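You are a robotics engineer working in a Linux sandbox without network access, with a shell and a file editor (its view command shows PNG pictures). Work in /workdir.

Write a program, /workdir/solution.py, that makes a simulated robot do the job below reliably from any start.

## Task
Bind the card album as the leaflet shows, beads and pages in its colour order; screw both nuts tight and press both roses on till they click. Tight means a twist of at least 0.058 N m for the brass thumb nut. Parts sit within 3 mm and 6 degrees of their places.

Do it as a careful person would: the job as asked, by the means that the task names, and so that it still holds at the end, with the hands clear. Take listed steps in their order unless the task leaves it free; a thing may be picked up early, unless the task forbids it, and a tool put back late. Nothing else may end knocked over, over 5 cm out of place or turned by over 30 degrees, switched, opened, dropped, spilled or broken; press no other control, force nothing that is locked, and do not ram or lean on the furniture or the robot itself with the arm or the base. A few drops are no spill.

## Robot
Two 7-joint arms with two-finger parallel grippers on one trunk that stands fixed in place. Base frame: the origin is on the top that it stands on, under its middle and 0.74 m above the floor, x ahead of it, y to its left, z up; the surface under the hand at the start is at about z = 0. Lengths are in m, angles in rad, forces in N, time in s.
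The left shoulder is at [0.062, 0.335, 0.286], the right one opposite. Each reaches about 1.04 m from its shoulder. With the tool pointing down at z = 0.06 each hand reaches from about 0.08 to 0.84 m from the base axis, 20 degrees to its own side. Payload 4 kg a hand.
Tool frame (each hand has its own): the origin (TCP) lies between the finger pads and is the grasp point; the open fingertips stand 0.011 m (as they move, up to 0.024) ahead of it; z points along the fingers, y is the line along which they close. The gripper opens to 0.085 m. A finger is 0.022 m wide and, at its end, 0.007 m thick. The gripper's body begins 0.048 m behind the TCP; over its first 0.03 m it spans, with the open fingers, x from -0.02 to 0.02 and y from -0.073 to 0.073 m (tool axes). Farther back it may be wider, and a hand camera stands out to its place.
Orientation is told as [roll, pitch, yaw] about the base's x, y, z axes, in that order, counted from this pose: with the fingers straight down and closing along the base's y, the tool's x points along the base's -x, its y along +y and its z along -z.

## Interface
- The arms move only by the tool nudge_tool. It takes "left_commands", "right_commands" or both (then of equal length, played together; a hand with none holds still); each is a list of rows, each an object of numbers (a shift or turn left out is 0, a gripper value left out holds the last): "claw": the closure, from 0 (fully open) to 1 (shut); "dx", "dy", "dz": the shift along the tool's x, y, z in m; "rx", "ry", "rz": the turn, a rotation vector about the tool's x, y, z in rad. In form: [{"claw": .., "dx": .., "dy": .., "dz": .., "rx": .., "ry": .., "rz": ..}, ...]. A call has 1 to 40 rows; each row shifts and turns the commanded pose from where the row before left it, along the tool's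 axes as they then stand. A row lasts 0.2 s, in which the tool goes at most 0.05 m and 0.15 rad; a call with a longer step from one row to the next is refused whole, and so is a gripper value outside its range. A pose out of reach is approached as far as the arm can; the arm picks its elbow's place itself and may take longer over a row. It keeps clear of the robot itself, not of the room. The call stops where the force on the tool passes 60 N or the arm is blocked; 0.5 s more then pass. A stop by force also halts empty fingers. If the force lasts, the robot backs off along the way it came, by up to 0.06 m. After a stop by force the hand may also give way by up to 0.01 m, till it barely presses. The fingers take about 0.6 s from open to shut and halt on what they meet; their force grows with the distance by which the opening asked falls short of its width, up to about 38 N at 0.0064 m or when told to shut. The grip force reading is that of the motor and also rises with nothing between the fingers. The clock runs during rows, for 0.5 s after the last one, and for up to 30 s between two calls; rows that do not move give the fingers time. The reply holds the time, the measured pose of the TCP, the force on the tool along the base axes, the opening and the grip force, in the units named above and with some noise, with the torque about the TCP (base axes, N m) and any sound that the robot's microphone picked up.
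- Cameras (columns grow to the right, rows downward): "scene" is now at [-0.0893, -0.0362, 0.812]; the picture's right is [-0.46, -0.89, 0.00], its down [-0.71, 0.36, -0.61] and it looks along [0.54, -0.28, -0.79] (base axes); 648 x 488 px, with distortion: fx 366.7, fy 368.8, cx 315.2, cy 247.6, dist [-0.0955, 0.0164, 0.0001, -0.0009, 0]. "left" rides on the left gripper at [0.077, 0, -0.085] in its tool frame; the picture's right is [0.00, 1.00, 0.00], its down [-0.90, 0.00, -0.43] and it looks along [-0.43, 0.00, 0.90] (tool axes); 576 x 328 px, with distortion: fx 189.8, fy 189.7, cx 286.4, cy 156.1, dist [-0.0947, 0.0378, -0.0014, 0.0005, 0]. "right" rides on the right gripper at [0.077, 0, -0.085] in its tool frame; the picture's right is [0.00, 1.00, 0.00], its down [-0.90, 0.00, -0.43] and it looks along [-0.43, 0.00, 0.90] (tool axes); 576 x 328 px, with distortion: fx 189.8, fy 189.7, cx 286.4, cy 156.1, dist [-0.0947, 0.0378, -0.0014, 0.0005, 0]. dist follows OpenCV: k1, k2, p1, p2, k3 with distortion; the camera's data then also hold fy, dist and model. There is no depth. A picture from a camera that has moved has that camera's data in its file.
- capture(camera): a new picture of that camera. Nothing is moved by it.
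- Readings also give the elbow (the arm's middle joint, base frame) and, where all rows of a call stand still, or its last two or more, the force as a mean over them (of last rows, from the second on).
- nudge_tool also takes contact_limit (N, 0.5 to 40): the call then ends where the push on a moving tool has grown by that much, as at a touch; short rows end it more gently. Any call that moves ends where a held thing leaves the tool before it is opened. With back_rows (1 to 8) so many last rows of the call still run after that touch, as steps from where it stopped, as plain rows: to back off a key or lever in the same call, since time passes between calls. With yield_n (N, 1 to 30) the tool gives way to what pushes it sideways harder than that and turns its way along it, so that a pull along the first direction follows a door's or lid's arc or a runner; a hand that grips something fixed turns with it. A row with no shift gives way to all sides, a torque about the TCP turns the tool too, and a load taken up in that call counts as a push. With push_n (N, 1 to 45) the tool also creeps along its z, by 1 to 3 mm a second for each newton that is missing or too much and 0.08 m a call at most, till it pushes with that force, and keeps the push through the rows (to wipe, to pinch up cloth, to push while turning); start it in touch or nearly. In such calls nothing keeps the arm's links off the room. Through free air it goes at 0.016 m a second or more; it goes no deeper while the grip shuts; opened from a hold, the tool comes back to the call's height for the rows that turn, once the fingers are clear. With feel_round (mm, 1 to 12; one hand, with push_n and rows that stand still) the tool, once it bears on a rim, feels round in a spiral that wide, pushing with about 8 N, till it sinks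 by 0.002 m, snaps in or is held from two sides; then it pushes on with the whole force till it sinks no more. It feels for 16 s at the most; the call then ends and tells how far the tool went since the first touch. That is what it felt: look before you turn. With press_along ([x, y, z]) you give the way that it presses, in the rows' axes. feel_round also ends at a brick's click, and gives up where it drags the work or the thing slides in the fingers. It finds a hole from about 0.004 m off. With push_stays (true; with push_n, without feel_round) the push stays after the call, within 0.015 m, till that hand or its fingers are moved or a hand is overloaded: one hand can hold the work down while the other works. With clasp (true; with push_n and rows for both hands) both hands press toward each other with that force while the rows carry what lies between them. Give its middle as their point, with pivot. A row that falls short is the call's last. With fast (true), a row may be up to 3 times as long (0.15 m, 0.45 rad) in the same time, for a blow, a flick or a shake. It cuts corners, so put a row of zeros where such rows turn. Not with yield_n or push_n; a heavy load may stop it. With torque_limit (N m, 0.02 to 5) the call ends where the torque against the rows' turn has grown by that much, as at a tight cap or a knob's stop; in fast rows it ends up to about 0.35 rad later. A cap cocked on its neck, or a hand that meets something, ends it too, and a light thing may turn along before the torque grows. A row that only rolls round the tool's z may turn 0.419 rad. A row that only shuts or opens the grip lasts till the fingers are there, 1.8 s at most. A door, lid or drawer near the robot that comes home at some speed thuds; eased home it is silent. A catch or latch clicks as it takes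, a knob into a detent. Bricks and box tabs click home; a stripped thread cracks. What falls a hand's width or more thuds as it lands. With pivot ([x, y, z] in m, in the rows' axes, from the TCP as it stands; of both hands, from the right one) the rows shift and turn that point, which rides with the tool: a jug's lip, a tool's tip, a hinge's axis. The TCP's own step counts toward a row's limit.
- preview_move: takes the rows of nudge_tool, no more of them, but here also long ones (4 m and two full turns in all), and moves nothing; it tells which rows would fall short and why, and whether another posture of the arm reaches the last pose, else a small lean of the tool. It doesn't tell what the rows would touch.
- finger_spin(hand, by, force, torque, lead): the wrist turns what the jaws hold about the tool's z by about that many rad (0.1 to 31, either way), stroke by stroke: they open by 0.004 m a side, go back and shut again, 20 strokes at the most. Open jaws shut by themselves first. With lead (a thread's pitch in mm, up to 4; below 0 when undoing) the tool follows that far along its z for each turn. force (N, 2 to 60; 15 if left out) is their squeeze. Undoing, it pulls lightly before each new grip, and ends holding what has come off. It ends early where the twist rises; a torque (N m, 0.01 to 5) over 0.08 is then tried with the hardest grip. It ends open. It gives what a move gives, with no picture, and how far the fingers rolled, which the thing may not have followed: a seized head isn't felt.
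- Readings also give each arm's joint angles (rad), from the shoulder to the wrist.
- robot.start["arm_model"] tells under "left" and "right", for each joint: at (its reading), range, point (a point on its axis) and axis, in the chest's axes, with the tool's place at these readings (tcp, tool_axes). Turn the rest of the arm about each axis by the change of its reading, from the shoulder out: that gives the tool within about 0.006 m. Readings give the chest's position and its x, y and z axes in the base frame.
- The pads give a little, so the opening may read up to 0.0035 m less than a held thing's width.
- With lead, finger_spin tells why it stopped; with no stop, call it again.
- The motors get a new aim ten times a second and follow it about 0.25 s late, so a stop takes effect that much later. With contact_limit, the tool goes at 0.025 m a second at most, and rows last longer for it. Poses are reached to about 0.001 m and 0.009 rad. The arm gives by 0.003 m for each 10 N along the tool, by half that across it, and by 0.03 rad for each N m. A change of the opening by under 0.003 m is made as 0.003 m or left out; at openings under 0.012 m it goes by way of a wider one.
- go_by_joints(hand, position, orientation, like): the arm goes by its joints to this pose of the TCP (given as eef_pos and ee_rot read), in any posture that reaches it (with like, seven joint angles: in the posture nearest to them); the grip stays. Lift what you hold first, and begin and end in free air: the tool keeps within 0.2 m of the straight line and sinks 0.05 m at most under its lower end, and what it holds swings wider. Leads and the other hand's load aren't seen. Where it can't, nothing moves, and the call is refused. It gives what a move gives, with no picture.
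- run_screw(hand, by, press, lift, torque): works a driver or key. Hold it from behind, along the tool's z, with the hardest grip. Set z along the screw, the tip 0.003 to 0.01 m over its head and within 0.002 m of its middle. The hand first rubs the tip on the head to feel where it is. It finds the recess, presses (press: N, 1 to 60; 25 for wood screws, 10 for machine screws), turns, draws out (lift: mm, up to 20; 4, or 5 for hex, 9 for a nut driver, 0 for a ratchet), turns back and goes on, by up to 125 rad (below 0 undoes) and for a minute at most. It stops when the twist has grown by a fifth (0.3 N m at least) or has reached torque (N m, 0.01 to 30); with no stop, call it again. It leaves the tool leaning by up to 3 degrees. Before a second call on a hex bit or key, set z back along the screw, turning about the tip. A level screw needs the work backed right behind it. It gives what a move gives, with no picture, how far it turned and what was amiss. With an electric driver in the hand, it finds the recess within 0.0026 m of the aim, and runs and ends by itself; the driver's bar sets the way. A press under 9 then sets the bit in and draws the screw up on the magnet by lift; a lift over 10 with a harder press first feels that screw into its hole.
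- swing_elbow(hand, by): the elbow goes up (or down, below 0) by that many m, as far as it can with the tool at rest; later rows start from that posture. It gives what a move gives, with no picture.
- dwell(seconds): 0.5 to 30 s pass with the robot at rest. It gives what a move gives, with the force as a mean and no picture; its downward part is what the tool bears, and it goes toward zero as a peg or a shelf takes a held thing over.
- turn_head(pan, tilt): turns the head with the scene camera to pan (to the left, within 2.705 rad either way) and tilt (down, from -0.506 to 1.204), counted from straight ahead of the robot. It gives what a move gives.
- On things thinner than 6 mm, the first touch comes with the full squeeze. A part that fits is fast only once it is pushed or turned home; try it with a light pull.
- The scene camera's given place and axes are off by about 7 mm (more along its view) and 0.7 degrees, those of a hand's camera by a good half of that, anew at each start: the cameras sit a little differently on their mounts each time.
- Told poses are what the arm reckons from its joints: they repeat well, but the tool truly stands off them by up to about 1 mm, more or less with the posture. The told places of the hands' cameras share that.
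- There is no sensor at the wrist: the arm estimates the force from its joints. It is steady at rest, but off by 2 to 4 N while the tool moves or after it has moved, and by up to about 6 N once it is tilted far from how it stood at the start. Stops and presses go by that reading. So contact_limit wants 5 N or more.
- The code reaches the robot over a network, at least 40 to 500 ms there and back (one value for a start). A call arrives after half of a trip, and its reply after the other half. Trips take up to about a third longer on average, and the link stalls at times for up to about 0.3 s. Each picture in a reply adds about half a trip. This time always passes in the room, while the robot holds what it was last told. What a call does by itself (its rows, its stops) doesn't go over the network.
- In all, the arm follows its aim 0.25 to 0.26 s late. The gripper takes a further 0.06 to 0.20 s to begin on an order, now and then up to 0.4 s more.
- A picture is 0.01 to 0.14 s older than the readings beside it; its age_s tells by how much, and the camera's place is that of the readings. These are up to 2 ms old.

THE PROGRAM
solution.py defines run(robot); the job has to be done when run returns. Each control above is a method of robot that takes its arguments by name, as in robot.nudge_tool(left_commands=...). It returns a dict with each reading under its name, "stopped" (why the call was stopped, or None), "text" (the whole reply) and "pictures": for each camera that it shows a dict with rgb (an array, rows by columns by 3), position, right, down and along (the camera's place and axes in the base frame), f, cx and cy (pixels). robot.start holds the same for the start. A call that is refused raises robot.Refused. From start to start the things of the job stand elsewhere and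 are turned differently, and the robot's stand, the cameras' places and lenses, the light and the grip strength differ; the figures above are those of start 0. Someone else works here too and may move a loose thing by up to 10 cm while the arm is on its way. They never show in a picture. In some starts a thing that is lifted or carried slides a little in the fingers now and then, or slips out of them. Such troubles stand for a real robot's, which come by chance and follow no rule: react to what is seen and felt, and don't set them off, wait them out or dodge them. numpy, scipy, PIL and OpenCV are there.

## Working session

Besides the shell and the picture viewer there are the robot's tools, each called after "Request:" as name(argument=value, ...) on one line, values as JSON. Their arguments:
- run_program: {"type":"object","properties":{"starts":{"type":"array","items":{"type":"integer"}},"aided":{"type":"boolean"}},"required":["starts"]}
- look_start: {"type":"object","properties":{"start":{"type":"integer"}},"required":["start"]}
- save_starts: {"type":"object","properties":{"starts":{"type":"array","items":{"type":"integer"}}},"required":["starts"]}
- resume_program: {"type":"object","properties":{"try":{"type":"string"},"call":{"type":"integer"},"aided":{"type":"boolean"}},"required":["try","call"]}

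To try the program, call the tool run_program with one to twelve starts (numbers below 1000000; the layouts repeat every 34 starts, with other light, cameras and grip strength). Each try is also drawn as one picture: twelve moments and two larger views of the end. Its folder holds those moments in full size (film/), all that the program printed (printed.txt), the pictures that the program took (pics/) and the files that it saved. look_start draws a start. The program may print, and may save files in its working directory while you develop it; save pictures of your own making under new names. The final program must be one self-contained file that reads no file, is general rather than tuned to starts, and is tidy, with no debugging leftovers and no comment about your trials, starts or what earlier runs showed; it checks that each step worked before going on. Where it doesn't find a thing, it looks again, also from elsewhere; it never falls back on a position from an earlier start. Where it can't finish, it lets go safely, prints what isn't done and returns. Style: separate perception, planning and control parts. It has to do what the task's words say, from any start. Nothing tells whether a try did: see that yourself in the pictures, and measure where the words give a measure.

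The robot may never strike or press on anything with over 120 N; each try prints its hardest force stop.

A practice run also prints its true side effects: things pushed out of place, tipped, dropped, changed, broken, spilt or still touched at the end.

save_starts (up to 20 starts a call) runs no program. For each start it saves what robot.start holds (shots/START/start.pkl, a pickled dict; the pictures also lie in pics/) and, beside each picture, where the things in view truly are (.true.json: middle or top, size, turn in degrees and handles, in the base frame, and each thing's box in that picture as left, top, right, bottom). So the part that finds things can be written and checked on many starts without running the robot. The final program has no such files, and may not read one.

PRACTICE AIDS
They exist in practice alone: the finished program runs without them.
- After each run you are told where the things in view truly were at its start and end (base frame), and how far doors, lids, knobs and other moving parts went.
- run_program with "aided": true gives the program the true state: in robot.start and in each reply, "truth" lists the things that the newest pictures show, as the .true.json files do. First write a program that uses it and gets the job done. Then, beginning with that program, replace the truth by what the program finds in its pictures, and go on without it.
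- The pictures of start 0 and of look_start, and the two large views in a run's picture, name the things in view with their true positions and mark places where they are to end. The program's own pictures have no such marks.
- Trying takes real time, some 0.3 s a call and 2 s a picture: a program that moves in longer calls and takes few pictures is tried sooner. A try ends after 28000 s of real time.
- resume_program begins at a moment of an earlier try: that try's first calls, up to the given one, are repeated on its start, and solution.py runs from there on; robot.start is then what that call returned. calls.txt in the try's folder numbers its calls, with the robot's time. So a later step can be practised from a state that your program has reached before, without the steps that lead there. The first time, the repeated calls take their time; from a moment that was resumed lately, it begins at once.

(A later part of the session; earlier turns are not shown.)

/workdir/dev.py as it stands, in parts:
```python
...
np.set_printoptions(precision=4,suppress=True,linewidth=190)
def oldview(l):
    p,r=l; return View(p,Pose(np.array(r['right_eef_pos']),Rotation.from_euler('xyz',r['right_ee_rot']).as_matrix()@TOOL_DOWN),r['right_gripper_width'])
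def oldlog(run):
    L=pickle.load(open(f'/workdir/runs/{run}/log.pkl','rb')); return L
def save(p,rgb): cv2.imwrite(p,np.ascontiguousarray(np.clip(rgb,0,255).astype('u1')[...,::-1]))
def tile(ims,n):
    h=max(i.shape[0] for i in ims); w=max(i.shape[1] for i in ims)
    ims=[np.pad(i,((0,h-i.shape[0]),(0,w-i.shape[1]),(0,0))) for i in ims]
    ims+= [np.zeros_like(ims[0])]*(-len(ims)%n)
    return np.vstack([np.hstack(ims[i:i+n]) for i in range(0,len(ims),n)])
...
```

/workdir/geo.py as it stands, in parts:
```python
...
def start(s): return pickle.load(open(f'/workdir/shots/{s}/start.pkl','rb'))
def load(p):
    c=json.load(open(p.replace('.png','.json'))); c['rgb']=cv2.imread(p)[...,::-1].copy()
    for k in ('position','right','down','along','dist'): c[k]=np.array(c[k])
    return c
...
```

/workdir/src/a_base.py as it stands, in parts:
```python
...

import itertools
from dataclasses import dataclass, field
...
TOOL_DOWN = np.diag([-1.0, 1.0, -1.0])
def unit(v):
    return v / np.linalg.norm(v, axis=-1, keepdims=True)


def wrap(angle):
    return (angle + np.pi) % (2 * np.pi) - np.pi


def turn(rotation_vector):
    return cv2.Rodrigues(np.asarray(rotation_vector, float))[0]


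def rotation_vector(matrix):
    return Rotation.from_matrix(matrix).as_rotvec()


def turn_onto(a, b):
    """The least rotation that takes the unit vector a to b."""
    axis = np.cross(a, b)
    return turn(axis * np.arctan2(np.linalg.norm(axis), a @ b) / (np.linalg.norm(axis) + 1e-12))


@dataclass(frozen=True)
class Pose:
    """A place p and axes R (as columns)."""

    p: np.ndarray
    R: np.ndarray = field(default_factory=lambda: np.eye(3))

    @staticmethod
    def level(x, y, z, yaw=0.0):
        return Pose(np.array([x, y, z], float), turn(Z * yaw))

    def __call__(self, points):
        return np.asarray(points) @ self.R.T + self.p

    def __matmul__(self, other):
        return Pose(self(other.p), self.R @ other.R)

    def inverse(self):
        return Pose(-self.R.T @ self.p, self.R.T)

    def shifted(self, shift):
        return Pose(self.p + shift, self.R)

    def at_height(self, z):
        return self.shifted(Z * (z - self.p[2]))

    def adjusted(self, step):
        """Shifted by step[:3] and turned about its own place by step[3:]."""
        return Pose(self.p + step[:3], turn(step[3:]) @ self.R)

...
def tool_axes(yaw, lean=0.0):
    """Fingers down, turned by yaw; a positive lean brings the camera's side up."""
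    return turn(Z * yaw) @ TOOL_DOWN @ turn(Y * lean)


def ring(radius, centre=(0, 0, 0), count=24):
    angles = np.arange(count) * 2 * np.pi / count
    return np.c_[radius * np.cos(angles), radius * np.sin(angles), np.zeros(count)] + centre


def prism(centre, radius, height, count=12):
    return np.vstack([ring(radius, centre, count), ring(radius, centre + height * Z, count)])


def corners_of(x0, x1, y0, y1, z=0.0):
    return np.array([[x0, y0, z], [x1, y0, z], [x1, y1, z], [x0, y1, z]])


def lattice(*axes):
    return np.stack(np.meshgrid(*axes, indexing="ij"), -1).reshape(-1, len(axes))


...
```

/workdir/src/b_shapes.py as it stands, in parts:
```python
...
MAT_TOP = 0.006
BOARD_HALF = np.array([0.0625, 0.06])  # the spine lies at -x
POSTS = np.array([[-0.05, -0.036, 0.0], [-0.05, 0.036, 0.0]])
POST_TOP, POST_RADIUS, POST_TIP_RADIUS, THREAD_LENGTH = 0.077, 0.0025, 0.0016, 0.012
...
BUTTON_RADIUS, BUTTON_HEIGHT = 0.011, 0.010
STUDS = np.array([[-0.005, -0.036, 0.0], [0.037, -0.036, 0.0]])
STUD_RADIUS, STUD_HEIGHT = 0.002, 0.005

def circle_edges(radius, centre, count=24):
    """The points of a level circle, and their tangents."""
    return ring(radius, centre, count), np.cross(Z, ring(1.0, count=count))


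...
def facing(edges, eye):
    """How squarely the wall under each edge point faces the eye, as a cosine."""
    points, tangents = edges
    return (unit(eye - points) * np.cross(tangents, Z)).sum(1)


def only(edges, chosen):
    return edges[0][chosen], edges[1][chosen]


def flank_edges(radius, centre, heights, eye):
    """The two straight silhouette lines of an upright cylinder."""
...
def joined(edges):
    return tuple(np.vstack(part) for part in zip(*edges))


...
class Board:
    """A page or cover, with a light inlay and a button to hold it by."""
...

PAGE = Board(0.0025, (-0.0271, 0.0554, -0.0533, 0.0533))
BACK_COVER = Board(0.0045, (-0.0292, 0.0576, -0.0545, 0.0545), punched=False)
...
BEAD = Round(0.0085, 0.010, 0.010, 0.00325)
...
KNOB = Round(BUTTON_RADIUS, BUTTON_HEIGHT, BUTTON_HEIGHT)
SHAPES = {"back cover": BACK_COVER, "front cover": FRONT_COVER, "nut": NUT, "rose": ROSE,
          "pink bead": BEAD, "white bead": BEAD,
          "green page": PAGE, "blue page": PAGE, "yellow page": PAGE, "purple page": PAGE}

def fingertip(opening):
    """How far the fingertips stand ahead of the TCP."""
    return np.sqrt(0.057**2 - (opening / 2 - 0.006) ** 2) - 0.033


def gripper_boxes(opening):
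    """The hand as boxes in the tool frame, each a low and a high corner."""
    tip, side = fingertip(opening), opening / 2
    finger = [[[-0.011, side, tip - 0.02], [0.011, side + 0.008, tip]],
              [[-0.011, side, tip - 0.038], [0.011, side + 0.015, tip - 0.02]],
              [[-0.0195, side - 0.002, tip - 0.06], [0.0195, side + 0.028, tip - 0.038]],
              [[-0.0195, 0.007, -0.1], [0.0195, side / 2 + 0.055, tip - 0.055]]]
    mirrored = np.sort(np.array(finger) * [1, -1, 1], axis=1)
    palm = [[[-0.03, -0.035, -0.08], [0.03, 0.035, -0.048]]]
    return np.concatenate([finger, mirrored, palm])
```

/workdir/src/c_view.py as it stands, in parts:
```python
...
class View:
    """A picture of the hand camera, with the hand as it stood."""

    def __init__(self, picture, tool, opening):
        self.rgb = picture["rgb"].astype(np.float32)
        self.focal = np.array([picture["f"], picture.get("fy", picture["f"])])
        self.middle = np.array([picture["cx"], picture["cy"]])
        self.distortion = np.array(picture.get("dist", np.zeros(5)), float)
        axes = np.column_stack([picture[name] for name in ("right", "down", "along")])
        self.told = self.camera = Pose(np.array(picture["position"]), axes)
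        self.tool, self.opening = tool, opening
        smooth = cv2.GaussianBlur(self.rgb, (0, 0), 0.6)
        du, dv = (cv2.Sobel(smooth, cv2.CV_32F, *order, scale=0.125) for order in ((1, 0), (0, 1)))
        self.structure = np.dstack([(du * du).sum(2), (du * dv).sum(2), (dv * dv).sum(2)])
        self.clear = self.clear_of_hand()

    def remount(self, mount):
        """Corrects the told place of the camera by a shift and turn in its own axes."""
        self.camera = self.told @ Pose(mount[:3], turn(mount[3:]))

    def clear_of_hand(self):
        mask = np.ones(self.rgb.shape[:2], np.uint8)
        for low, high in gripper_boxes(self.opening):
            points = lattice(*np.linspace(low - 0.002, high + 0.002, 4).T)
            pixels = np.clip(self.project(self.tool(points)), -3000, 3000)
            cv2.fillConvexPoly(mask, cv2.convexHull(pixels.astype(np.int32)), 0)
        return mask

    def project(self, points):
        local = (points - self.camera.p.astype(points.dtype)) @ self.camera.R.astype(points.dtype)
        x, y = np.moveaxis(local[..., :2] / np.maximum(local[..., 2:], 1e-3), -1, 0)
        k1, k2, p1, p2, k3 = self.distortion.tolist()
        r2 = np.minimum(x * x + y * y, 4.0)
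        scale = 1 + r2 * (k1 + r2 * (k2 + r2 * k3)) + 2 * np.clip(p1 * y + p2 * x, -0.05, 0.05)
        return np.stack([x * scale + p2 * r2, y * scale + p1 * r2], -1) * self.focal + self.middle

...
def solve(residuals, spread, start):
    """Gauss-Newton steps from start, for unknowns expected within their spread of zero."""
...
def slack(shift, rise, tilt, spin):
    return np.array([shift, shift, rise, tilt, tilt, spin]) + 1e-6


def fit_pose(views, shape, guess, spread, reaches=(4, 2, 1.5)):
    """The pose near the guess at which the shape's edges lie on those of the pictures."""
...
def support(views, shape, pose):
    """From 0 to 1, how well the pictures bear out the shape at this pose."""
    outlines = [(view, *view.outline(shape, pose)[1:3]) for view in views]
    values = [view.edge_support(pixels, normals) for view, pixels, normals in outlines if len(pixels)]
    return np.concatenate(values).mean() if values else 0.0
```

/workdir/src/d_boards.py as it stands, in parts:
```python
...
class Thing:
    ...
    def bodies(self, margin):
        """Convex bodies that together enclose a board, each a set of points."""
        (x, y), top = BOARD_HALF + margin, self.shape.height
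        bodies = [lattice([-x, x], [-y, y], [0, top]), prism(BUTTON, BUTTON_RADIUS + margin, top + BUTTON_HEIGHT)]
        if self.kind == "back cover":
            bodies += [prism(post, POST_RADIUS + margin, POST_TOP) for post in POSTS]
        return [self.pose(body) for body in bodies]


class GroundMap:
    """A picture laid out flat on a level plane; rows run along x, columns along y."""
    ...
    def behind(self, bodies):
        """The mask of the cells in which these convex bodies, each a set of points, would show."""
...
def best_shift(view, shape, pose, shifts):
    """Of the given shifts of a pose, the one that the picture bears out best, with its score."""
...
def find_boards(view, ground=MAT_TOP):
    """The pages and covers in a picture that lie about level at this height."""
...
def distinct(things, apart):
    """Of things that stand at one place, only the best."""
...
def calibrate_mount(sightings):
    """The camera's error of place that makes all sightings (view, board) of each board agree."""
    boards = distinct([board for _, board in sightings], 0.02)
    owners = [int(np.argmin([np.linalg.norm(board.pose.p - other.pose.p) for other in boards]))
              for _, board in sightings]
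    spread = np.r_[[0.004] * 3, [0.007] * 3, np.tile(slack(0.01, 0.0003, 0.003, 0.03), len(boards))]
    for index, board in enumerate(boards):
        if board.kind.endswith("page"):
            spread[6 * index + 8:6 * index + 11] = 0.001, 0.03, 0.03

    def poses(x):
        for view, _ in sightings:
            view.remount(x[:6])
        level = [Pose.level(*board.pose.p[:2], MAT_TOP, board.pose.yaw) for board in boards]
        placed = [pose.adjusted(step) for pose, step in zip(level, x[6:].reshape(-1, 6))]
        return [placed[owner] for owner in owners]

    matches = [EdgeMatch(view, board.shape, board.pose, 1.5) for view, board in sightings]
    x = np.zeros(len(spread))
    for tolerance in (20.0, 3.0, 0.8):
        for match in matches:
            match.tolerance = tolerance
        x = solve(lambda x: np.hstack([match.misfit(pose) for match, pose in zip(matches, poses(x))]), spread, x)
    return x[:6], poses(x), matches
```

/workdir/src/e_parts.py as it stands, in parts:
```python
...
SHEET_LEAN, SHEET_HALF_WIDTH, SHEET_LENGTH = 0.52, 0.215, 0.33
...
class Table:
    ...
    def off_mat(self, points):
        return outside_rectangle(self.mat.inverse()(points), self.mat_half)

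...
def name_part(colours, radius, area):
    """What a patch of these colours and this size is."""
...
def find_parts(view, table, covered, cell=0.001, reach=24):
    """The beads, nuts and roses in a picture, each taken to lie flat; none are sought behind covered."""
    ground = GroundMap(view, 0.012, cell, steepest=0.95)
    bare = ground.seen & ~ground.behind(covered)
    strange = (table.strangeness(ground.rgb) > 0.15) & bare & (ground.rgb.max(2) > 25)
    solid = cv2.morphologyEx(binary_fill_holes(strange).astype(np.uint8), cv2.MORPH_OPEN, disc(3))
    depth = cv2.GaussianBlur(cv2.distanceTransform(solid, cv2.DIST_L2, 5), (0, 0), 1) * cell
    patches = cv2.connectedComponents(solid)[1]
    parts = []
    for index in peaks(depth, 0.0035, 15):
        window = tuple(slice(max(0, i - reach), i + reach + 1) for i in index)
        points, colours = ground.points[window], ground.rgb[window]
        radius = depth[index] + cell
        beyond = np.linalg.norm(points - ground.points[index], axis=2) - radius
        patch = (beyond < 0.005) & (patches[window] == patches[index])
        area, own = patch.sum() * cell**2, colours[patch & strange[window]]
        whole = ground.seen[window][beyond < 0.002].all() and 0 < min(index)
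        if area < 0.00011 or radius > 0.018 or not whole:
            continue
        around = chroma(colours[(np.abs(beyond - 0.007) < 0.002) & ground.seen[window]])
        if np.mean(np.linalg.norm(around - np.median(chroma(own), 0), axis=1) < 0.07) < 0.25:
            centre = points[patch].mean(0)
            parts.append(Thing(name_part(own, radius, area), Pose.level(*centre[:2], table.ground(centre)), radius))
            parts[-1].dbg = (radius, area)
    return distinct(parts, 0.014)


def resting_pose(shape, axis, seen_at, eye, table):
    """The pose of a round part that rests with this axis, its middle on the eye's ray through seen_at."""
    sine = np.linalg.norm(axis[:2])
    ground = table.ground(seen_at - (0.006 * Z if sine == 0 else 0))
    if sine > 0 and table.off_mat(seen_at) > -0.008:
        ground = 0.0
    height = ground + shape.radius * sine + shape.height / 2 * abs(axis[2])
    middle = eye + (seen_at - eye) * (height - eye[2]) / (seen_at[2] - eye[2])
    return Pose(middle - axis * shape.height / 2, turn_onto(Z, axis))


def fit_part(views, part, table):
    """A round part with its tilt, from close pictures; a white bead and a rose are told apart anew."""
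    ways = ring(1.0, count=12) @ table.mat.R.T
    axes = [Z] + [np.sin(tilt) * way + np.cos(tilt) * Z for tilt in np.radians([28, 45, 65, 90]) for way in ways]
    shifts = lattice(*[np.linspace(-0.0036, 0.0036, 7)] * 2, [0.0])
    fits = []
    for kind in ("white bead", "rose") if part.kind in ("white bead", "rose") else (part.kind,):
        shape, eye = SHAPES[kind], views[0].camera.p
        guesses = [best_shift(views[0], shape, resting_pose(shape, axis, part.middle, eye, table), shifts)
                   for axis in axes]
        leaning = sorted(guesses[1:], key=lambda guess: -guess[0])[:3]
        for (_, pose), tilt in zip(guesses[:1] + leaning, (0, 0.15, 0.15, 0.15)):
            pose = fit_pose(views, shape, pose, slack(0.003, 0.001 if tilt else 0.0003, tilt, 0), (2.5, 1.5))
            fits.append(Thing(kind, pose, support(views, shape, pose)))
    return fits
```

View /workdir/v/a.png

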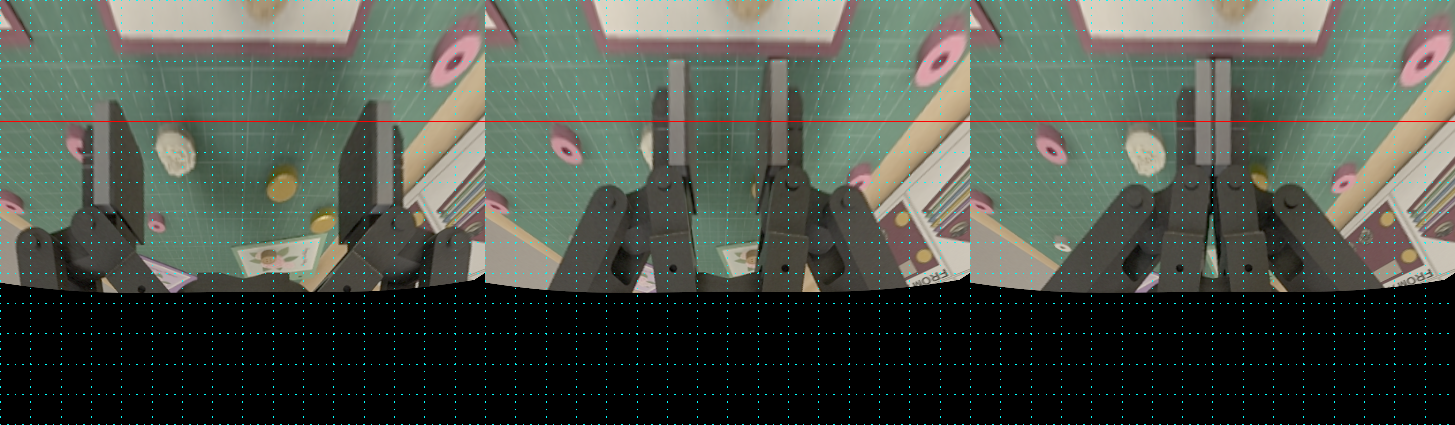

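```bash
cd /workdir; python - <<'E'
s=open('src/b_shapes.py').read()
a=s.index('def fingertip')
s=s[:a]+'''def fingertip(opening):
    """How far the fingertips stand ahead of the TCP."""
    return np.sqrt(0.057**2 - (opening / 2 - 0.006) ** 2) - 0.036


def finger_boxes(opening):
    """The fingers, their links and the palm as boxes in the tool frame: a low and a high corner each."""
    tip, side = fingertip(opening), opening / 2
    finger = [[[-0.011, side, tip - 0.038], [0.011, side + 0.007, tip]],
              [[-0.008, side, tip - 0.05], [0.008, side + 0.013, tip - 0.009]],
              [[-0.016, side, tip - 0.07], [0.016, side + 0.033, tip - 0.043]],
              [[-0.02, 0.007, -0.1], [0.02, side / 4 + 0.062, tip - 0.068]]]
    mirrored = np.sort(np.array(finger) * [1, -1, 1], axis=1)
    return np.concatenate([finger, mirrored, [[[-0.03, -0.04, -0.1], [0.03, 0.04, -0.066]]]])


CAMERA_IN_TOOL = np.array([0.077, 0.0, -0.085])
WRIST_BOXES = np.array([[[-0.04, -0.045, -0.16], [0.04, 0.045, -0.075]],
                        [[-0.048, -0.048, -0.36], [0.048, 0.048, -0.16]],
                        [[0.03, -0.065, -0.13], [0.1, 0.065, -0.075]]])
'''
s=s.replace('STUDS = np.array([[-0.005, -0.036, 0.0], [0.037, -0.036, 0.0]])','STUDS = np.array([[-0.0058, -0.036, 0.0], [0.0362, -0.036, 0.0]])').replace('STUD_HEIGHT = 0.002, 0.005','STUD_HEIGHT = 0.002, 0.0065')
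s=s.replace('''PAGE = Board(0.0025''','''@dataclass(frozen=True)
class Pins:
    """A pair of upright pins with tapered tips: the posts or the studs."""

    places: np.ndarray
    radius: float
    tip_radius: float
    height: float
    bare: float

    def edges(self, eye):
        edges = []
        for place in self.places:
            shoulder = circle_edges(self.radius, place + (self.height - 0.002) * Z, 12)
            edges += [circle_edges(self.tip_radius, place + self.height * Z, 16),
                      only(shoulder, np.abs(facing(shoulder, eye)) < 0.25),
                      flank_edges(self.radius, place, self.height - np.linspace(0.003, self.bare, 8), eye)]
        return joined(edges)


PAGE = Board(0.0025''')
open('src/b_shapes.py','w').write(s)
s=open('src/c_view.py').read()
s=s.replace('gripper_boxes','finger_boxes').replace('low - 0.002, high + 0.002','low - 0.001, high + 0.001')
s=s.replace('def __init__(self, picture, tool, opening):','def __init__(self, picture, tool, opening, mount):')
s=s.replace('''        self.told = self.camera = Pose(np.array(picture["position"]), axes)
''','''        self.told = Pose(np.array(picture["position"]), axes)
        self.remount(mount)
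''')
s=s.replace('''            pixels = np.clip(self.project(self.tool(points)), -3000, 3000)
            cv2.fillConvexPoly(mask, cv2.convexHull(pixels.astype(np.int32)), 0)''','''            pixels = np.clip(self.project(self.tool(points)), -3000, 3000)
            cv2.fillConvexPoly(mask, cv2.convexHull(np.round(pixels).astype(np.int32)), 0)''')
open('src/c_view.py','w').write(s)
s=open('dev.py').read()
s=s.replace("def oldview(l):","def oldview(l,m=np.zeros(6)):").replace("r['right_gripper_width'])","r['right_gripper_width'],m)")
open('dev.py','w').write(s)

s=open('src/e_parts.py').read()
a=s.index('def resting_pose')
s=s[:a]+'''def resting_pose(shape, axis, seen_at, eye, table):
    """The pose of a round part that rests with this axis, its middle on the eye's ray through seen_at."""
    sine = np.linalg.norm(axis[:2])
    ground = MAT_TOP if table.off_mat(seen_at) < (-0.004 if sine else 0.004) else 0.0
    height = ground + shape.radius * sine + shape.height / 2 * abs(axis[2])
    middle = eye + (seen_at - eye) * (height - eye[2]) / (seen_at[2] - eye[2])
    return Pose(middle - axis * shape.height / 2, turn_onto(Z, axis))


def resting_axes(place, table):
    """The axes other than upright that a round part may have there: on its rim, or leaning on the mat."""
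    ways = ring(1.0, count=12) @ table.mat.R.T
    axes = list(ways)
    if -0.004 < table.off_mat(place) < 0.016:
        outward = max(ways[::3], key=lambda way: table.off_mat(place + 0.005 * way))
        axes += [np.sin(tilt) * outward + np.cos(tilt) * Z for tilt in np.radians([15, 25, 35, 45, 55, 70])]
    return axes


def fit_part(view, part, table):
    """A round part with its tilt, from a close picture; a white bead and a rose are told apart anew."""
    shifts = lattice(*[np.linspace(-0.0045, 0.0045, 9)] * 2, [0.0])
    fits = []
    for kind in ("white bead", "rose") if part.kind in ("white bead", "rose") else (part.kind,):
        shape = SHAPES[kind]
        upright, *tipped = [
            best_shift(view, shape, resting_pose(shape, axis, part.middle, view.camera.p, table), shifts)
            for axis in [Z] + resting_axes(part.middle, table)]
        for _, pose in [upright] + sorted(tipped, key=lambda guess: -guess[0])[:3]:
            tilt = 0.1 * (pose is not upright[1])
            pose = fit_pose([view], shape, pose, slack(0.003, 0.0003, tilt, 0), (2.5, 1.5))
            fits.append(Thing(kind, pose, support([view], shape, pose)))
    return fits
'''
open('src/e_parts.py','w').write(s)
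E
cat > src/g_kinematics.py <<'E'


# ======================================================================================
# Planning: the arm's joints
# ======================================================================================

SWIVEL = 0.7  # how far the elbow stands outward from straight up
ROW_SHIFT, ROW_TURN = 0.045, 0.14


class Kinematics:
    def __init__(self, start, side):
        model = start["arm_model"][side]
        chest = Pose(np.array(start["chest position"]), np.array(start["chest axes"]).T)
        self.zero, self.limits = np.array(model["at"]), np.array(model["range"])
        self.points, self.axes = chest(model["point"]), unit(np.array(model["axis"]) @ chest.R.T)
        self.tool = chest @ Pose(np.array(model["tcp"]), np.array(model["tool_axes"]).T)
        self.shoulder = self.points[1]
        self.wrist_in_tool = self.tool.inverse()(self.points[5]) * Z

    def forward(self, joints):
        """The tool's pose, and each joint's place and axis."""
        R, p, places, axes = np.eye(3), np.zeros(3), [], []
        for point, axis, angle in zip(self.points, self.axes, joints - self.zero):
            places.append(R @ point + p)
            axes.append(R @ axis)
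            R = R @ turn(axis * angle)
            p = places[-1] - R @ point
        return Pose(p, R) @ self.tool, np.array(places), np.array(axes)

    @staticmethod
    def swivel(places):
        line = unit(places[5] - places[1])
        up, elbow = unit(Z - line[2] * line), places[3] - places[1]
        return np.arctan2(elbow @ np.cross(line, up), elbow @ up)

    def inverse(self, goal, joints, swivel=None):
        """The nearest joint angles that reach the goal, or None."""
        for _ in range(30):
            pose, places, axes = self.forward(joints)
            error = np.r_[goal.p - pose.p, 0.3 * cv2.Rodrigues(goal.R @ pose.R.T)[0][:, 0]]
            slopes = np.hstack([np.cross(axes, pose.p - places), 0.3 * axes]).T
            if swivel is not None:
                now = self.swivel(places)
                nudged = [self.swivel(self.forward(joints + nudge)[1]) for nudge in 1e-4 * np.eye(7)]
                slopes = np.vstack([slopes, 0.1 * (np.array(nudged) - now) / 1e-4])
                error = np.r_[error, 0.1 * (swivel - now)]
            if np.abs(error).max() < 5e-4:
                return joints
            step = slopes.T @ np.linalg.solve(slopes @ slopes.T + 1e-4 * np.eye(len(error)), error)
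            joints = joints + step * min(1.0, 0.4 / np.abs(step).max())
        return None

    def follow(self, poses, joints):
        """The joint angles after these poses, or None where one is out of reach or near a stop."""
        spare = np.minimum(0.1, np.abs(self.limits - joints[:, None]).min(1) - 0.03)
        for pose in poses:
            joints = self.inverse(pose, joints)
            if joints is None or np.any(np.abs(joints - self.limits.mean(1)) > np.ptp(self.limits, axis=1) / 2 - spare):
                return None
        return joints

    def reaches(self, places, axes):
        """Whether the wrist is at an easy distance with the TCP at these places and lifted from them."""
        wrist = places + axes @ self.wrist_in_tool - self.shoulder
        lifted = wrist + (TRAVEL_HEIGHT - places[..., 2:]) * Z
        near, far = np.sort([np.linalg.norm(wrist, axis=-1), np.linalg.norm(lifted, axis=-1)], axis=0)
        return (near > 0.27) & (far < 0.715) & (np.linalg.norm(wrist[..., :2], axis=-1) > 0.25)


def lean_and_yaw(axes):
    """Tool axes as a turn about the vertical, followed by a lean given as a rotation vector."""
    lean = turn_onto(-Z, axes[:, 2])
    return rotation_vector(lean), Pose(np.zeros(3), lean.T @ axes @ TOOL_DOWN).yaw


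def line(start, goal, extra_turns=0, step=ROW_SHIFT):
    """Poses a row apart, straight from start to goal; the yaw takes the short way plus whole turns."""
    (lean, yaw), (goal_lean, goal_yaw) = lean_and_yaw(start.R), lean_and_yaw(goal.R)
    spin = wrap(goal_yaw - yaw) + 2 * np.pi * extra_turns
    rows = max(np.linalg.norm(goal.p - start.p) / step, (abs(spin) + np.linalg.norm(goal_lean - lean)) / ROW_TURN)
    return [Pose(start.p + share * (goal.p - start.p),
                 turn(lean + share * (goal_lean - lean)) @ tool_axes(yaw + share * spin))
            for share in np.linspace(0, 1, int(np.ceil(rows - 1e-6)) + 1)[1:]]
E
cat > src/i_hand.py <<'E'


# ======================================================================================
# Control: one hand
# ======================================================================================

FULL_OPENING = 0.085
TOUCH = 6.0  # N


class Hand:
    """Moves a hand by rows, and keeps track of the pose that it was told to take."""

    def __init__(self, robot, side):
        self.robot, self.side, self.reading = robot, side, robot.start
        self.command = self.pose
        self.mount = np.zeros(6)

    def read(self, name):
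        return np.array(self.reading[f"{self.side}_{name}"])

    @property
    def pose(self):
        return Pose(self.read("eef_pos"), Rotation.from_euler("xyz", self.read("ee_rot")).as_matrix() @ TOOL_DOWN)

    @property
    def joints(self):
        return self.read("joint angles")

    @property
    def opening(self):
        return float(self.read("gripper_width"))

    def call(self, control, aim=None, **arguments):
        """Runs a control of the robot; returns why it stopped early, if it did."""
        self.reading = getattr(self.robot, control)(**arguments)
        pose = self.pose
        arrived = aim is not None and not self.reading["stopped"] and (
            np.linalg.norm(aim.p - pose.p) < 0.003 and np.linalg.norm(rotation_vector(aim.R.T @ pose.R)) < 0.02)
        self.command = aim if arrived else pose
        return self.reading["stopped"]

    def follow(self, poses, opening=None, rest=1, **options):
        """Goes through the poses, a row each, and then stands still for some rows."""
        poses = list(poses) + [poses[-1] if poses else self.command] * rest
        for first in range(0, len(poses), 40):
            batch, rows = poses[first:first + 40], []
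            for before, after in zip([poses[first - 1] if first else self.command] + batch, batch):
                step = before.inverse() @ after
                rows.append(dict(zip(("dx", "dy", "dz", "rx", "ry", "rz"),
                                     np.r_[step.p, rotation_vector(step.R)].tolist())))
            if opening is not None:
                rows[0]["claw"] = float(np.clip(1 - opening / FULL_OPENING, 0, 1))
            stopped = self.call("nudge_tool", batch[-1], **{f"{self.side}_commands": rows}, **options)
            if stopped:
                return stopped
        return None

    def move(self, goal, step=ROW_SHIFT, **options):
        return self.follow(line(self.command, goal, step=step), **options)

    def rise(self, height, **options):
        """Goes straight up or down till the TCP is at this height."""
        return self.move(self.command.shifted(Z * (height - self.pose.p[2])), **options)

    def lower_gently(self, height, force=TOUCH):
        return self.rise(height, step=0.004, rest=0, contact_limit=force)

    def settle(self, goal, points=np.zeros((1, 3)), tolerance=0.0003):
        """Corrects the aim till these points of the tool frame stand where the goal puts them."""
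        for _ in range(4):
            if np.linalg.norm((goal(points) - self.pose(points))[:, :2], axis=1).max() < tolerance:
                break
            pose = self.pose
            self.move(self.command.adjusted(0.8 * np.r_[goal.p - pose.p, rotation_vector(goal.R @ pose.R.T)]))

    def set_opening(self, opening):
        self.follow([], opening, rest=2)

    def look(self):
        picture = self.robot.capture(camera=self.side)["pictures"][self.side]
        return View(picture, self.pose, self.opening, self.mount)
E
cat > src/f_scene.py <<'E'


# ======================================================================================
# Perception: what is known of the scene
# ======================================================================================


@dataclass
class Album:
    """The back cover, and what has been put on it with poses in its frame."""

    pose: Pose
    fitted: list = field(default_factory=list)

    def things(self):
        return [Thing("back cover", self.pose)] + [Thing(thing.kind, self.pose @ thing.pose) for thing in self.fitted]

    def top(self):
        """The uppermost board, in the album's frame."""
        boards = [thing for thing in self.fitted if isinstance(thing.shape, Board)]
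        return boards[-1] if boards else Thing("back cover", Pose(np.zeros(3)))

    def level(self):
        return self.top().pose.p[2] + self.top().shape.height

    def posts(self):
        return Pins(POSTS, POST_RADIUS, POST_TIP_RADIUS, POST_TOP, min(0.03, POST_TOP - self.level() - 0.003))

    def seat(self, kind, index):
        """Where the first or second thing of a kind goes next, in the album's frame."""
        if isinstance(SHAPES[kind], Board):
            return Pose(Z * (self.level() + BEAD.height))
        return Pose((STUDS if kind == "rose" else POSTS)[index] + Z * self.level())


@dataclass
class Scene:
    table: Table
    leaflet: Pose
    album: Album
    loose: list

    def covered(self):
        """Convex bodies behind which no small part can be made out."""
        boards = [thing for thing in self.loose if isinstance(thing.shape, Board)]
        bodies = [body for thing in boards + self.album.things() for body in thing.bodies(0.003)]
        (x, y), width = BOARD_HALF + 0.003, SHEET_HALF_WIDTH + 0.005
        return bodies + [self.album.pose(lattice([-x, x], [-y, y], [0, self.album.level()])),
                         self.leaflet(lattice([-width, width], [-0.003, 0.3], [0.0])),
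                         lattice([0, 1.2], [-1, self.table.right_edge + 0.002], [0.0]),
                         lattice([-0.2, 0.115], [-1, 1], [0.0])]

    def notice(self, view):
        """Brings the loose things that this picture shows up to date."""
        self.notice_boards(view)
        covered = self.covered()
        found = find_parts(view, self.table, covered)
        for thing in [thing for thing in self.loose if isinstance(thing.shape, Round)]:
            twin = nearest(found, thing.middle, 0.012)
            if twin and twin.score < 0.9 * thing.score:
                found.remove(twin)
            elif twin or in_plain_sight(view, thing.middle, 0.02, covered):
                self.loose.remove(thing)
        self.loose += found

    def notice_boards(self, view, search=False):
        for board in [thing for thing in self.loose if isinstance(thing.shape, Board)]:
            if view.outline(board.shape, board.pose)[3] > 0.55 and steepness(view, board.middle) < 0.9:
                pose = fit_pose([view], board.shape, board.pose, slack(0.002, 0.0005, 0.005, 0.02), (3, 2))
                if support([view], board.shape, pose) < 0.55:
                    self.loose.remove(board)
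                    search = True
        for board in find_boards(view) if search else []:
            if np.linalg.norm((board.pose.p - self.album.pose.p)[:2]) > 0.06 and board.kind != "back cover" and (
                    board.kind not in [thing.kind for thing in self.album.fitted]):
                self.loose = [thing for thing in self.loose if thing.kind != board.kind] + [board]


def nearest(things, place, within=np.inf):
    distances = [np.linalg.norm((thing.middle - place)[:2]) for thing in things]
    return things[int(np.argmin(distances))] if things and min(distances) < within else None


def steepness(view, point):
    """The angle from the vertical at which the camera sees a point."""
    return np.arccos(unit(view.camera.p - point)[2])


def in_plain_sight(view, point, radius, covered):
    ground = GroundMap(view, point[2], 0.004, steepest=0.85)
    around = np.linalg.norm(ground.points - point, axis=2)
    bare = ~ground.behind(covered)
    return around.min() < 0.004 and ground.seen[around < radius].all() and bare[around < 0.004].all()
E
python - <<'E'
s=open('/workdir/src/d_boards.py').read()
s=s.replace('''        """Convex bodies that together enclose a board, each a set of points."""
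''','''        """Convex bodies that together enclose it, each a set of points."""
        if isinstance(self.shape, Round):
            return [self.pose(prism(np.zeros(3), self.shape.radius + margin, self.shape.height))]
''').replace('''            bodies += [prism(post, POST_RADIUS + margin, POST_TOP) for post in POSTS]
''','''            bodies += [prism(post, POST_RADIUS + margin, POST_TOP) for post in POSTS]
        if self.kind == "front cover":
            bodies += [prism(stud, STUD_RADIUS + margin, top + STUD_HEIGHT) for stud in STUDS]
''').replace("    return x[:6], poses(x), matches","    return x[:6]")
open('/workdir/src/d_boards.py','w').write(s)
s=open('/workdir/src/e_parts.py').read()
s=s.replace('''            parts.append(Thing(name_part(own, radius, area), Pose.level(*centre[:2], table.ground(centre)), radius))
            parts[-1].dbg = (radius, area)
''','''            parts.append(Thing(name_part(own, radius, area), Pose.level(*centre[:2], table.ground(centre)),
                               radius if False else 1 / np.linalg.norm(centre - ground.eye)))
''').replace("radius if False else ","").replace('''        if area < 0.00011 or radius > 0.018 or not whole:''','''        if area < 0.00011 or radius > 0.018 or not whole or nearest(parts, ground.points[index], 0.014):''').replace("    return distinct(parts, 0.014)","    return parts")
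open('/workdir/src/e_parts.py','w').write(s)
E
cat > src/h_planner.py <<'E'


# ======================================================================================
# Planning: clearance, routes, grasps and places to set things down
# ======================================================================================

TRAVEL_HEIGHT = 0.13  # of the TCP; a held thing then clears the posts
YAWS = np.radians(np.arange(0, 360, 10))
LEANS = np.radians([0, 10, -10, 20, -20, 30, -30, 40, 50, 58])


class Relief:
    """The height of whatever stands on the table, in cells of a millimetre."""

    CORNER, CELLS = np.array([0.0, -0.56]), np.array([1150, 900])

    def __init__(self, scene, bodies):
        self.heights = np.zeros(self.CELLS, np.float32)
        (x, y), width = scene.table.mat_half + 0.001, SHEET_HALF_WIDTH + 0.01
        fixed = [scene.table.mat(corners_of(-x, x, -y, y, MAT_TOP))]
        for height in np.arange(0.008, SHEET_LENGTH * np.cos(SHEET_LEAN) + 0.008, 0.008):
            front = (height - 0.008) * np.tan(SHEET_LEAN) - 0.002
            fixed.append(scene.leaflet(corners_of(-width, width, front, 0.3, height)))
        for body in sorted(fixed + bodies, key=lambda body: body[:, 2].max()):
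            outline = cv2.convexHull(np.ascontiguousarray(self.cells(body)[:, ::-1]))
            cv2.fillConvexPoly(self.heights, outline, float(body[:, 2].max()))

    def cells(self, points):
        return ((points[..., :2] - self.CORNER) * 1000 + 0.5).astype(np.int32)

    def clearance(self, points):
        """How far a set of points, along the last axis but one, could sink."""
        i, j = np.moveaxis(np.clip(self.cells(points), 0, self.CELLS - 1), -1, 0)
        return (points[..., 2] - self.heights[i, j]).min(-1)


def box_surface(low, high, spacing):
    points = lattice(*[np.linspace(a, b, int((b - a) / spacing) + 2) for a, b in zip(low, high)])
    return points[(np.isclose(points, low) | np.isclose(points, high)).any(1)]


@functools.lru_cache(maxsize=None)
def hand_points(opening, margin=0.002):
    """Points all over the hand, grown sideways by the margin."""
    grow = np.array([margin, margin, 0.0])
    boxes = [*finger_boxes(opening), *WRIST_BOXES]
    spacings = [0.007, 0.012, 0.02, 0.03] * 2 + [0.03, 0.05, 0.07, 0.035]
    return np.vstack([box_surface(low - grow, high + grow, spacing)
                      for (low, high), spacing in zip(boxes, spacings)]).astype(np.float32)


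def underside(shape, margin=0.0):
    """Points of a thing's underside."""
    if isinstance(shape, Round):
        return np.vstack([prism(np.zeros(3), shape.radius + margin, shape.height), np.zeros(3)])
    return lattice(*[np.linspace(-half, half, 13) for half in BOARD_HALF + margin], [0.0])


def jaw_opening(shape):
    """The opening with which the fingers come down round a thing."""
    return round(2 * (shape if isinstance(shape, Round) else KNOB).radius + 0.012, 3)


def landing_cost(thing, tilt):
    """How far from ready a round part is once it is let go with its axis at this angle from upright."""
    if thing.shape is BEAD:
        tilt = min(tilt, np.pi - tilt)
    if tilt < 0.8:
        return tilt**2
    return 1.5 if abs(tilt - np.pi / 2) < 0.13 else 4.0


def best_landing(thing, axis_in_tool, lean):
    """The lean at which to set down a thing that was taken with this lean, and what that leaves to do."""
    if isinstance(thing.shape, Board):
        return min(((landing_cost(thing, np.arccos(min(1.0, (tool_axes(0, end) @ axis_in_tool)[2]))), end)
                    for end in lean + np.linspace(-0.2, 0.2, 21)))[::-1]
    tilts = [np.arccos(np.clip((tool_axes(0, end) @ axis_in_tool)[2], -1, 1)) for end in LEANS]
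    return min((landing_cost(thing, tilt) + 0.1 * abs(end), end) for tilt, end in zip(tilts, LEANS))[::-1]


def viewpoint(axes, target, height=TRAVEL_HEIGHT, upward=0.0):
    """The tool's pose from which the target shows that many rad above the middle of the picture."""
    sight = axes @ turn(Y * (upward - 0.445)) @ Z
    camera_height = height + (axes @ CAMERA_IN_TOOL)[2]
    return Pose(target + sight * (camera_height - target[2]) / sight[2] - axes @ CAMERA_IN_TOOL, axes)


class Planner:
    def __init__(self, kinematics, scene):
        self.kinematics, self.scene = kinematics, scene

    def relief(self, without=()):
        """The relief of the scene, less these things and the buttons of these boards."""
        bodies = []
        for thing in self.scene.loose + self.scene.album.things():
            own = thing.bodies(0.001)
            if thing not in without:
                bodies += own
            elif isinstance(thing.shape, Board):
                bodies += own[:1] + own[2:]
        return Relief(self.scene, bodies)

    def route(self, start, joints, goal, load=np.zeros((0, 3))):
        """Poses that lead up, across and down to the goal with the joints at the end, or None."""
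        points = np.vstack([hand_points(0.04), load])
        relief = Relief(self.scene, [])
        high_start, high_goal = (pose.at_height(max(pose.p[2], TRAVEL_HEIGHT)) for pose in (start, goal))
        least = min(0.012, relief.clearance(np.array([high_start(points), high_goal(points)])).min() - 0.002)
        middle = self.scene.table.mat.p[1]
        aside = [pose.shifted(Y * min(0.0, middle - pose.p[1])) for pose in (high_start, high_goal)]
        hub = np.array([0.5, middle, TRAVEL_HEIGHT])
        spin = wrap(lean_and_yaw(goal.R)[1] - lean_and_yaw(start.R)[1])
        turns = sorted((-1, 0, 1), key=lambda extra: abs(spin + 2 * np.pi * extra))
        for extra in [extra for extra in turns if abs(joints[6] + spin + 2 * np.pi * extra) < 4.6]:
            for leave, arrive in ((high_start, high_goal), aside, (Pose(hub, start.R), Pose(hub, goal.R))):
                across = line(high_start, leave) + line(leave, arrive, extra) + line(arrive, high_goal)
                poses = line(start, high_start) + across + line(high_goal, goal)
                if all(relief.clearance(pose(points)) > least for pose in across):
                    end = self.kinematics.follow(poses, joints)
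                    if end is not None:
                        return poses, end
        return None

    def grasps(self, thing, yaws, leans, near_yaw):
        """Poses of the tool that take the thing, the best first, each with its lean."""
        handle, pose = thing.handle
        relief, opening = self.relief([thing]), jaw_opening(thing.shape)
        core = pose(np.linspace(0.05, 0.95, 8)[:, None] * Z * handle.shoulder)
        middle, tip = core.mean(0), fingertip(2 * handle.radius)
        tight = np.vstack([hand_points(opening), hand_points(round(2 * handle.radius, 3))[:80]])
        loose = hand_points(opening, 0.006)
        found = []
        for yaw, lean in itertools.product(yaws, leans):
            axes = tool_axes(yaw, lean)
            if not self.kinematics.reaches(middle - tip * axes[:, 2], axes):
                continue
            offsets = np.arange(-0.009, 0.0091, 0.003)
            places = middle - tip * axes[:, 2] + offsets[:, None] * tool_axes(yaw)[:, 0]
            room = relief.clearance(places[:, None] + tight @ axes.T) - 0.0025
            sink = np.minimum(room, 0.008)
            places[:, 2] -= sink
            local = (core - places[:, None]) @ axes
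            inside = np.minimum(0.011 - np.abs(local[..., 0]), tip - local[..., 2])
            hold = np.clip(inside / 0.004, 0, 1).mean(1)
            cramped = relief.clearance(places[:, None] + loose @ axes.T) < 0
            costs = 2 * (1 - hold) + 0.5 * cramped + 12 * np.abs(offsets)
            best = np.argmin(costs)
            if hold[best] > 0.2:
                axis = pose.R[:, 2] @ axes
                cost = costs[best] + 0.8 * abs(lean) + 0.6 * abs(axis[1]) + 0.08 * abs(wrap(yaw - near_yaw))
                found.append((cost + best_landing(thing, axis, lean)[1], Pose(places[best], axes), lean))
        return [grasp[1:] for grasp in sorted(found, key=lambda grasp: grasp[0])]

    def parkings(self, thing, in_hand, lean, start, reserved=(), ignoring=()):
        """Poses of the tool that set the thing down on free mat in easy reach, the best first."""
        table, is_board = self.scene.table, isinstance(thing.shape, Board)
        others = [other for other in self.scene.loose if other is not thing and other not in ignoring]
        bodies = [body for other in others + list(reserved) + self.scene.album.things() for body in other.bodies(0.002)]
        relief = Relief(self.scene, bodies)
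        spots = table.mat(lattice(*[np.arange(0.025 - half, half - 0.025, 0.012) for half in table.mat_half], [0.0]))
        spots = spots[self.kinematics.reaches(spots * 1.0, TOOL_DOWN)
                      & (np.abs(np.linalg.norm((spots - self.kinematics.shoulder)[:, :2], axis=1) - 0.49) < 0.19)]
        held = Thing(thing.kind, in_hand)
        handle = held.handle[1](Z * held.handle[0].height / 2)
        footprint = in_hand(underside(thing.shape, 0.003))
        around = ring(0.022, count=16) * (thing.shape.radius / 0.022 + 0.9) if not is_board else np.zeros((1, 3))
        hand = hand_points(jaw_opening(thing.shape))
        found = []
        for yaw in YAWS[::2]:
            axes = tool_axes(yaw, lean)
            lowest = (np.vstack([in_hand(underside(thing.shape)), hand]) @ axes.T)[:, 2].min()
            places = spots - axes @ handle * [1, 1, 0] + Z * (MAT_TOP - lowest)
            places = places[self.kinematics.reaches(places, axes)]
            room = np.vstack([footprint @ axes.T, around + axes @ handle]) * [1, 1, 0] + lowest * Z
            places = places[relief.clearance(places[:, None] + room.astype(np.float32)) > -0.001]
            if is_board:
                places = places[table.off_mat(places + axes @ in_hand.p) < -0.03]
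            overhang = np.maximum(table.off_mat(places[:, None] + room[::6]), 0).max(1)
            costs = (np.linalg.norm(places - start.p, axis=1) + 10 * overhang
                     + 0.1 * abs(wrap(yaw - lean_and_yaw(start.R)[1])))
            found += [(costs[index], Pose(places[index], axes)) for index in np.argsort(costs)[:40]]
        return (pose for _, pose in sorted(found, key=lambda parking: parking[0])
                if relief.clearance(pose(hand)) > -0.001)
E
sed -i 's/^import itertools/import functools\nimport itertools/' src/a_base.py
cat > t1.py <<'E'
from dev import *
cal=pickle.load(open('cal.pkl','rb'))
L=oldlog('005_start12'); ims=[]
for i in (13,14,15):
    v=oldview(L[i],cal['005_start12'][0]); im=v.rgb.copy()*1.5; im[(cv2.dilate(v.clear,np.ones((3,3)))-v.clear)>0]=[255,0,0]; ims.append(im)
save('v/a.png',tile(ims,3)); print(len(hand_points(.03)))
E
python t1.py
```

```text
542
```

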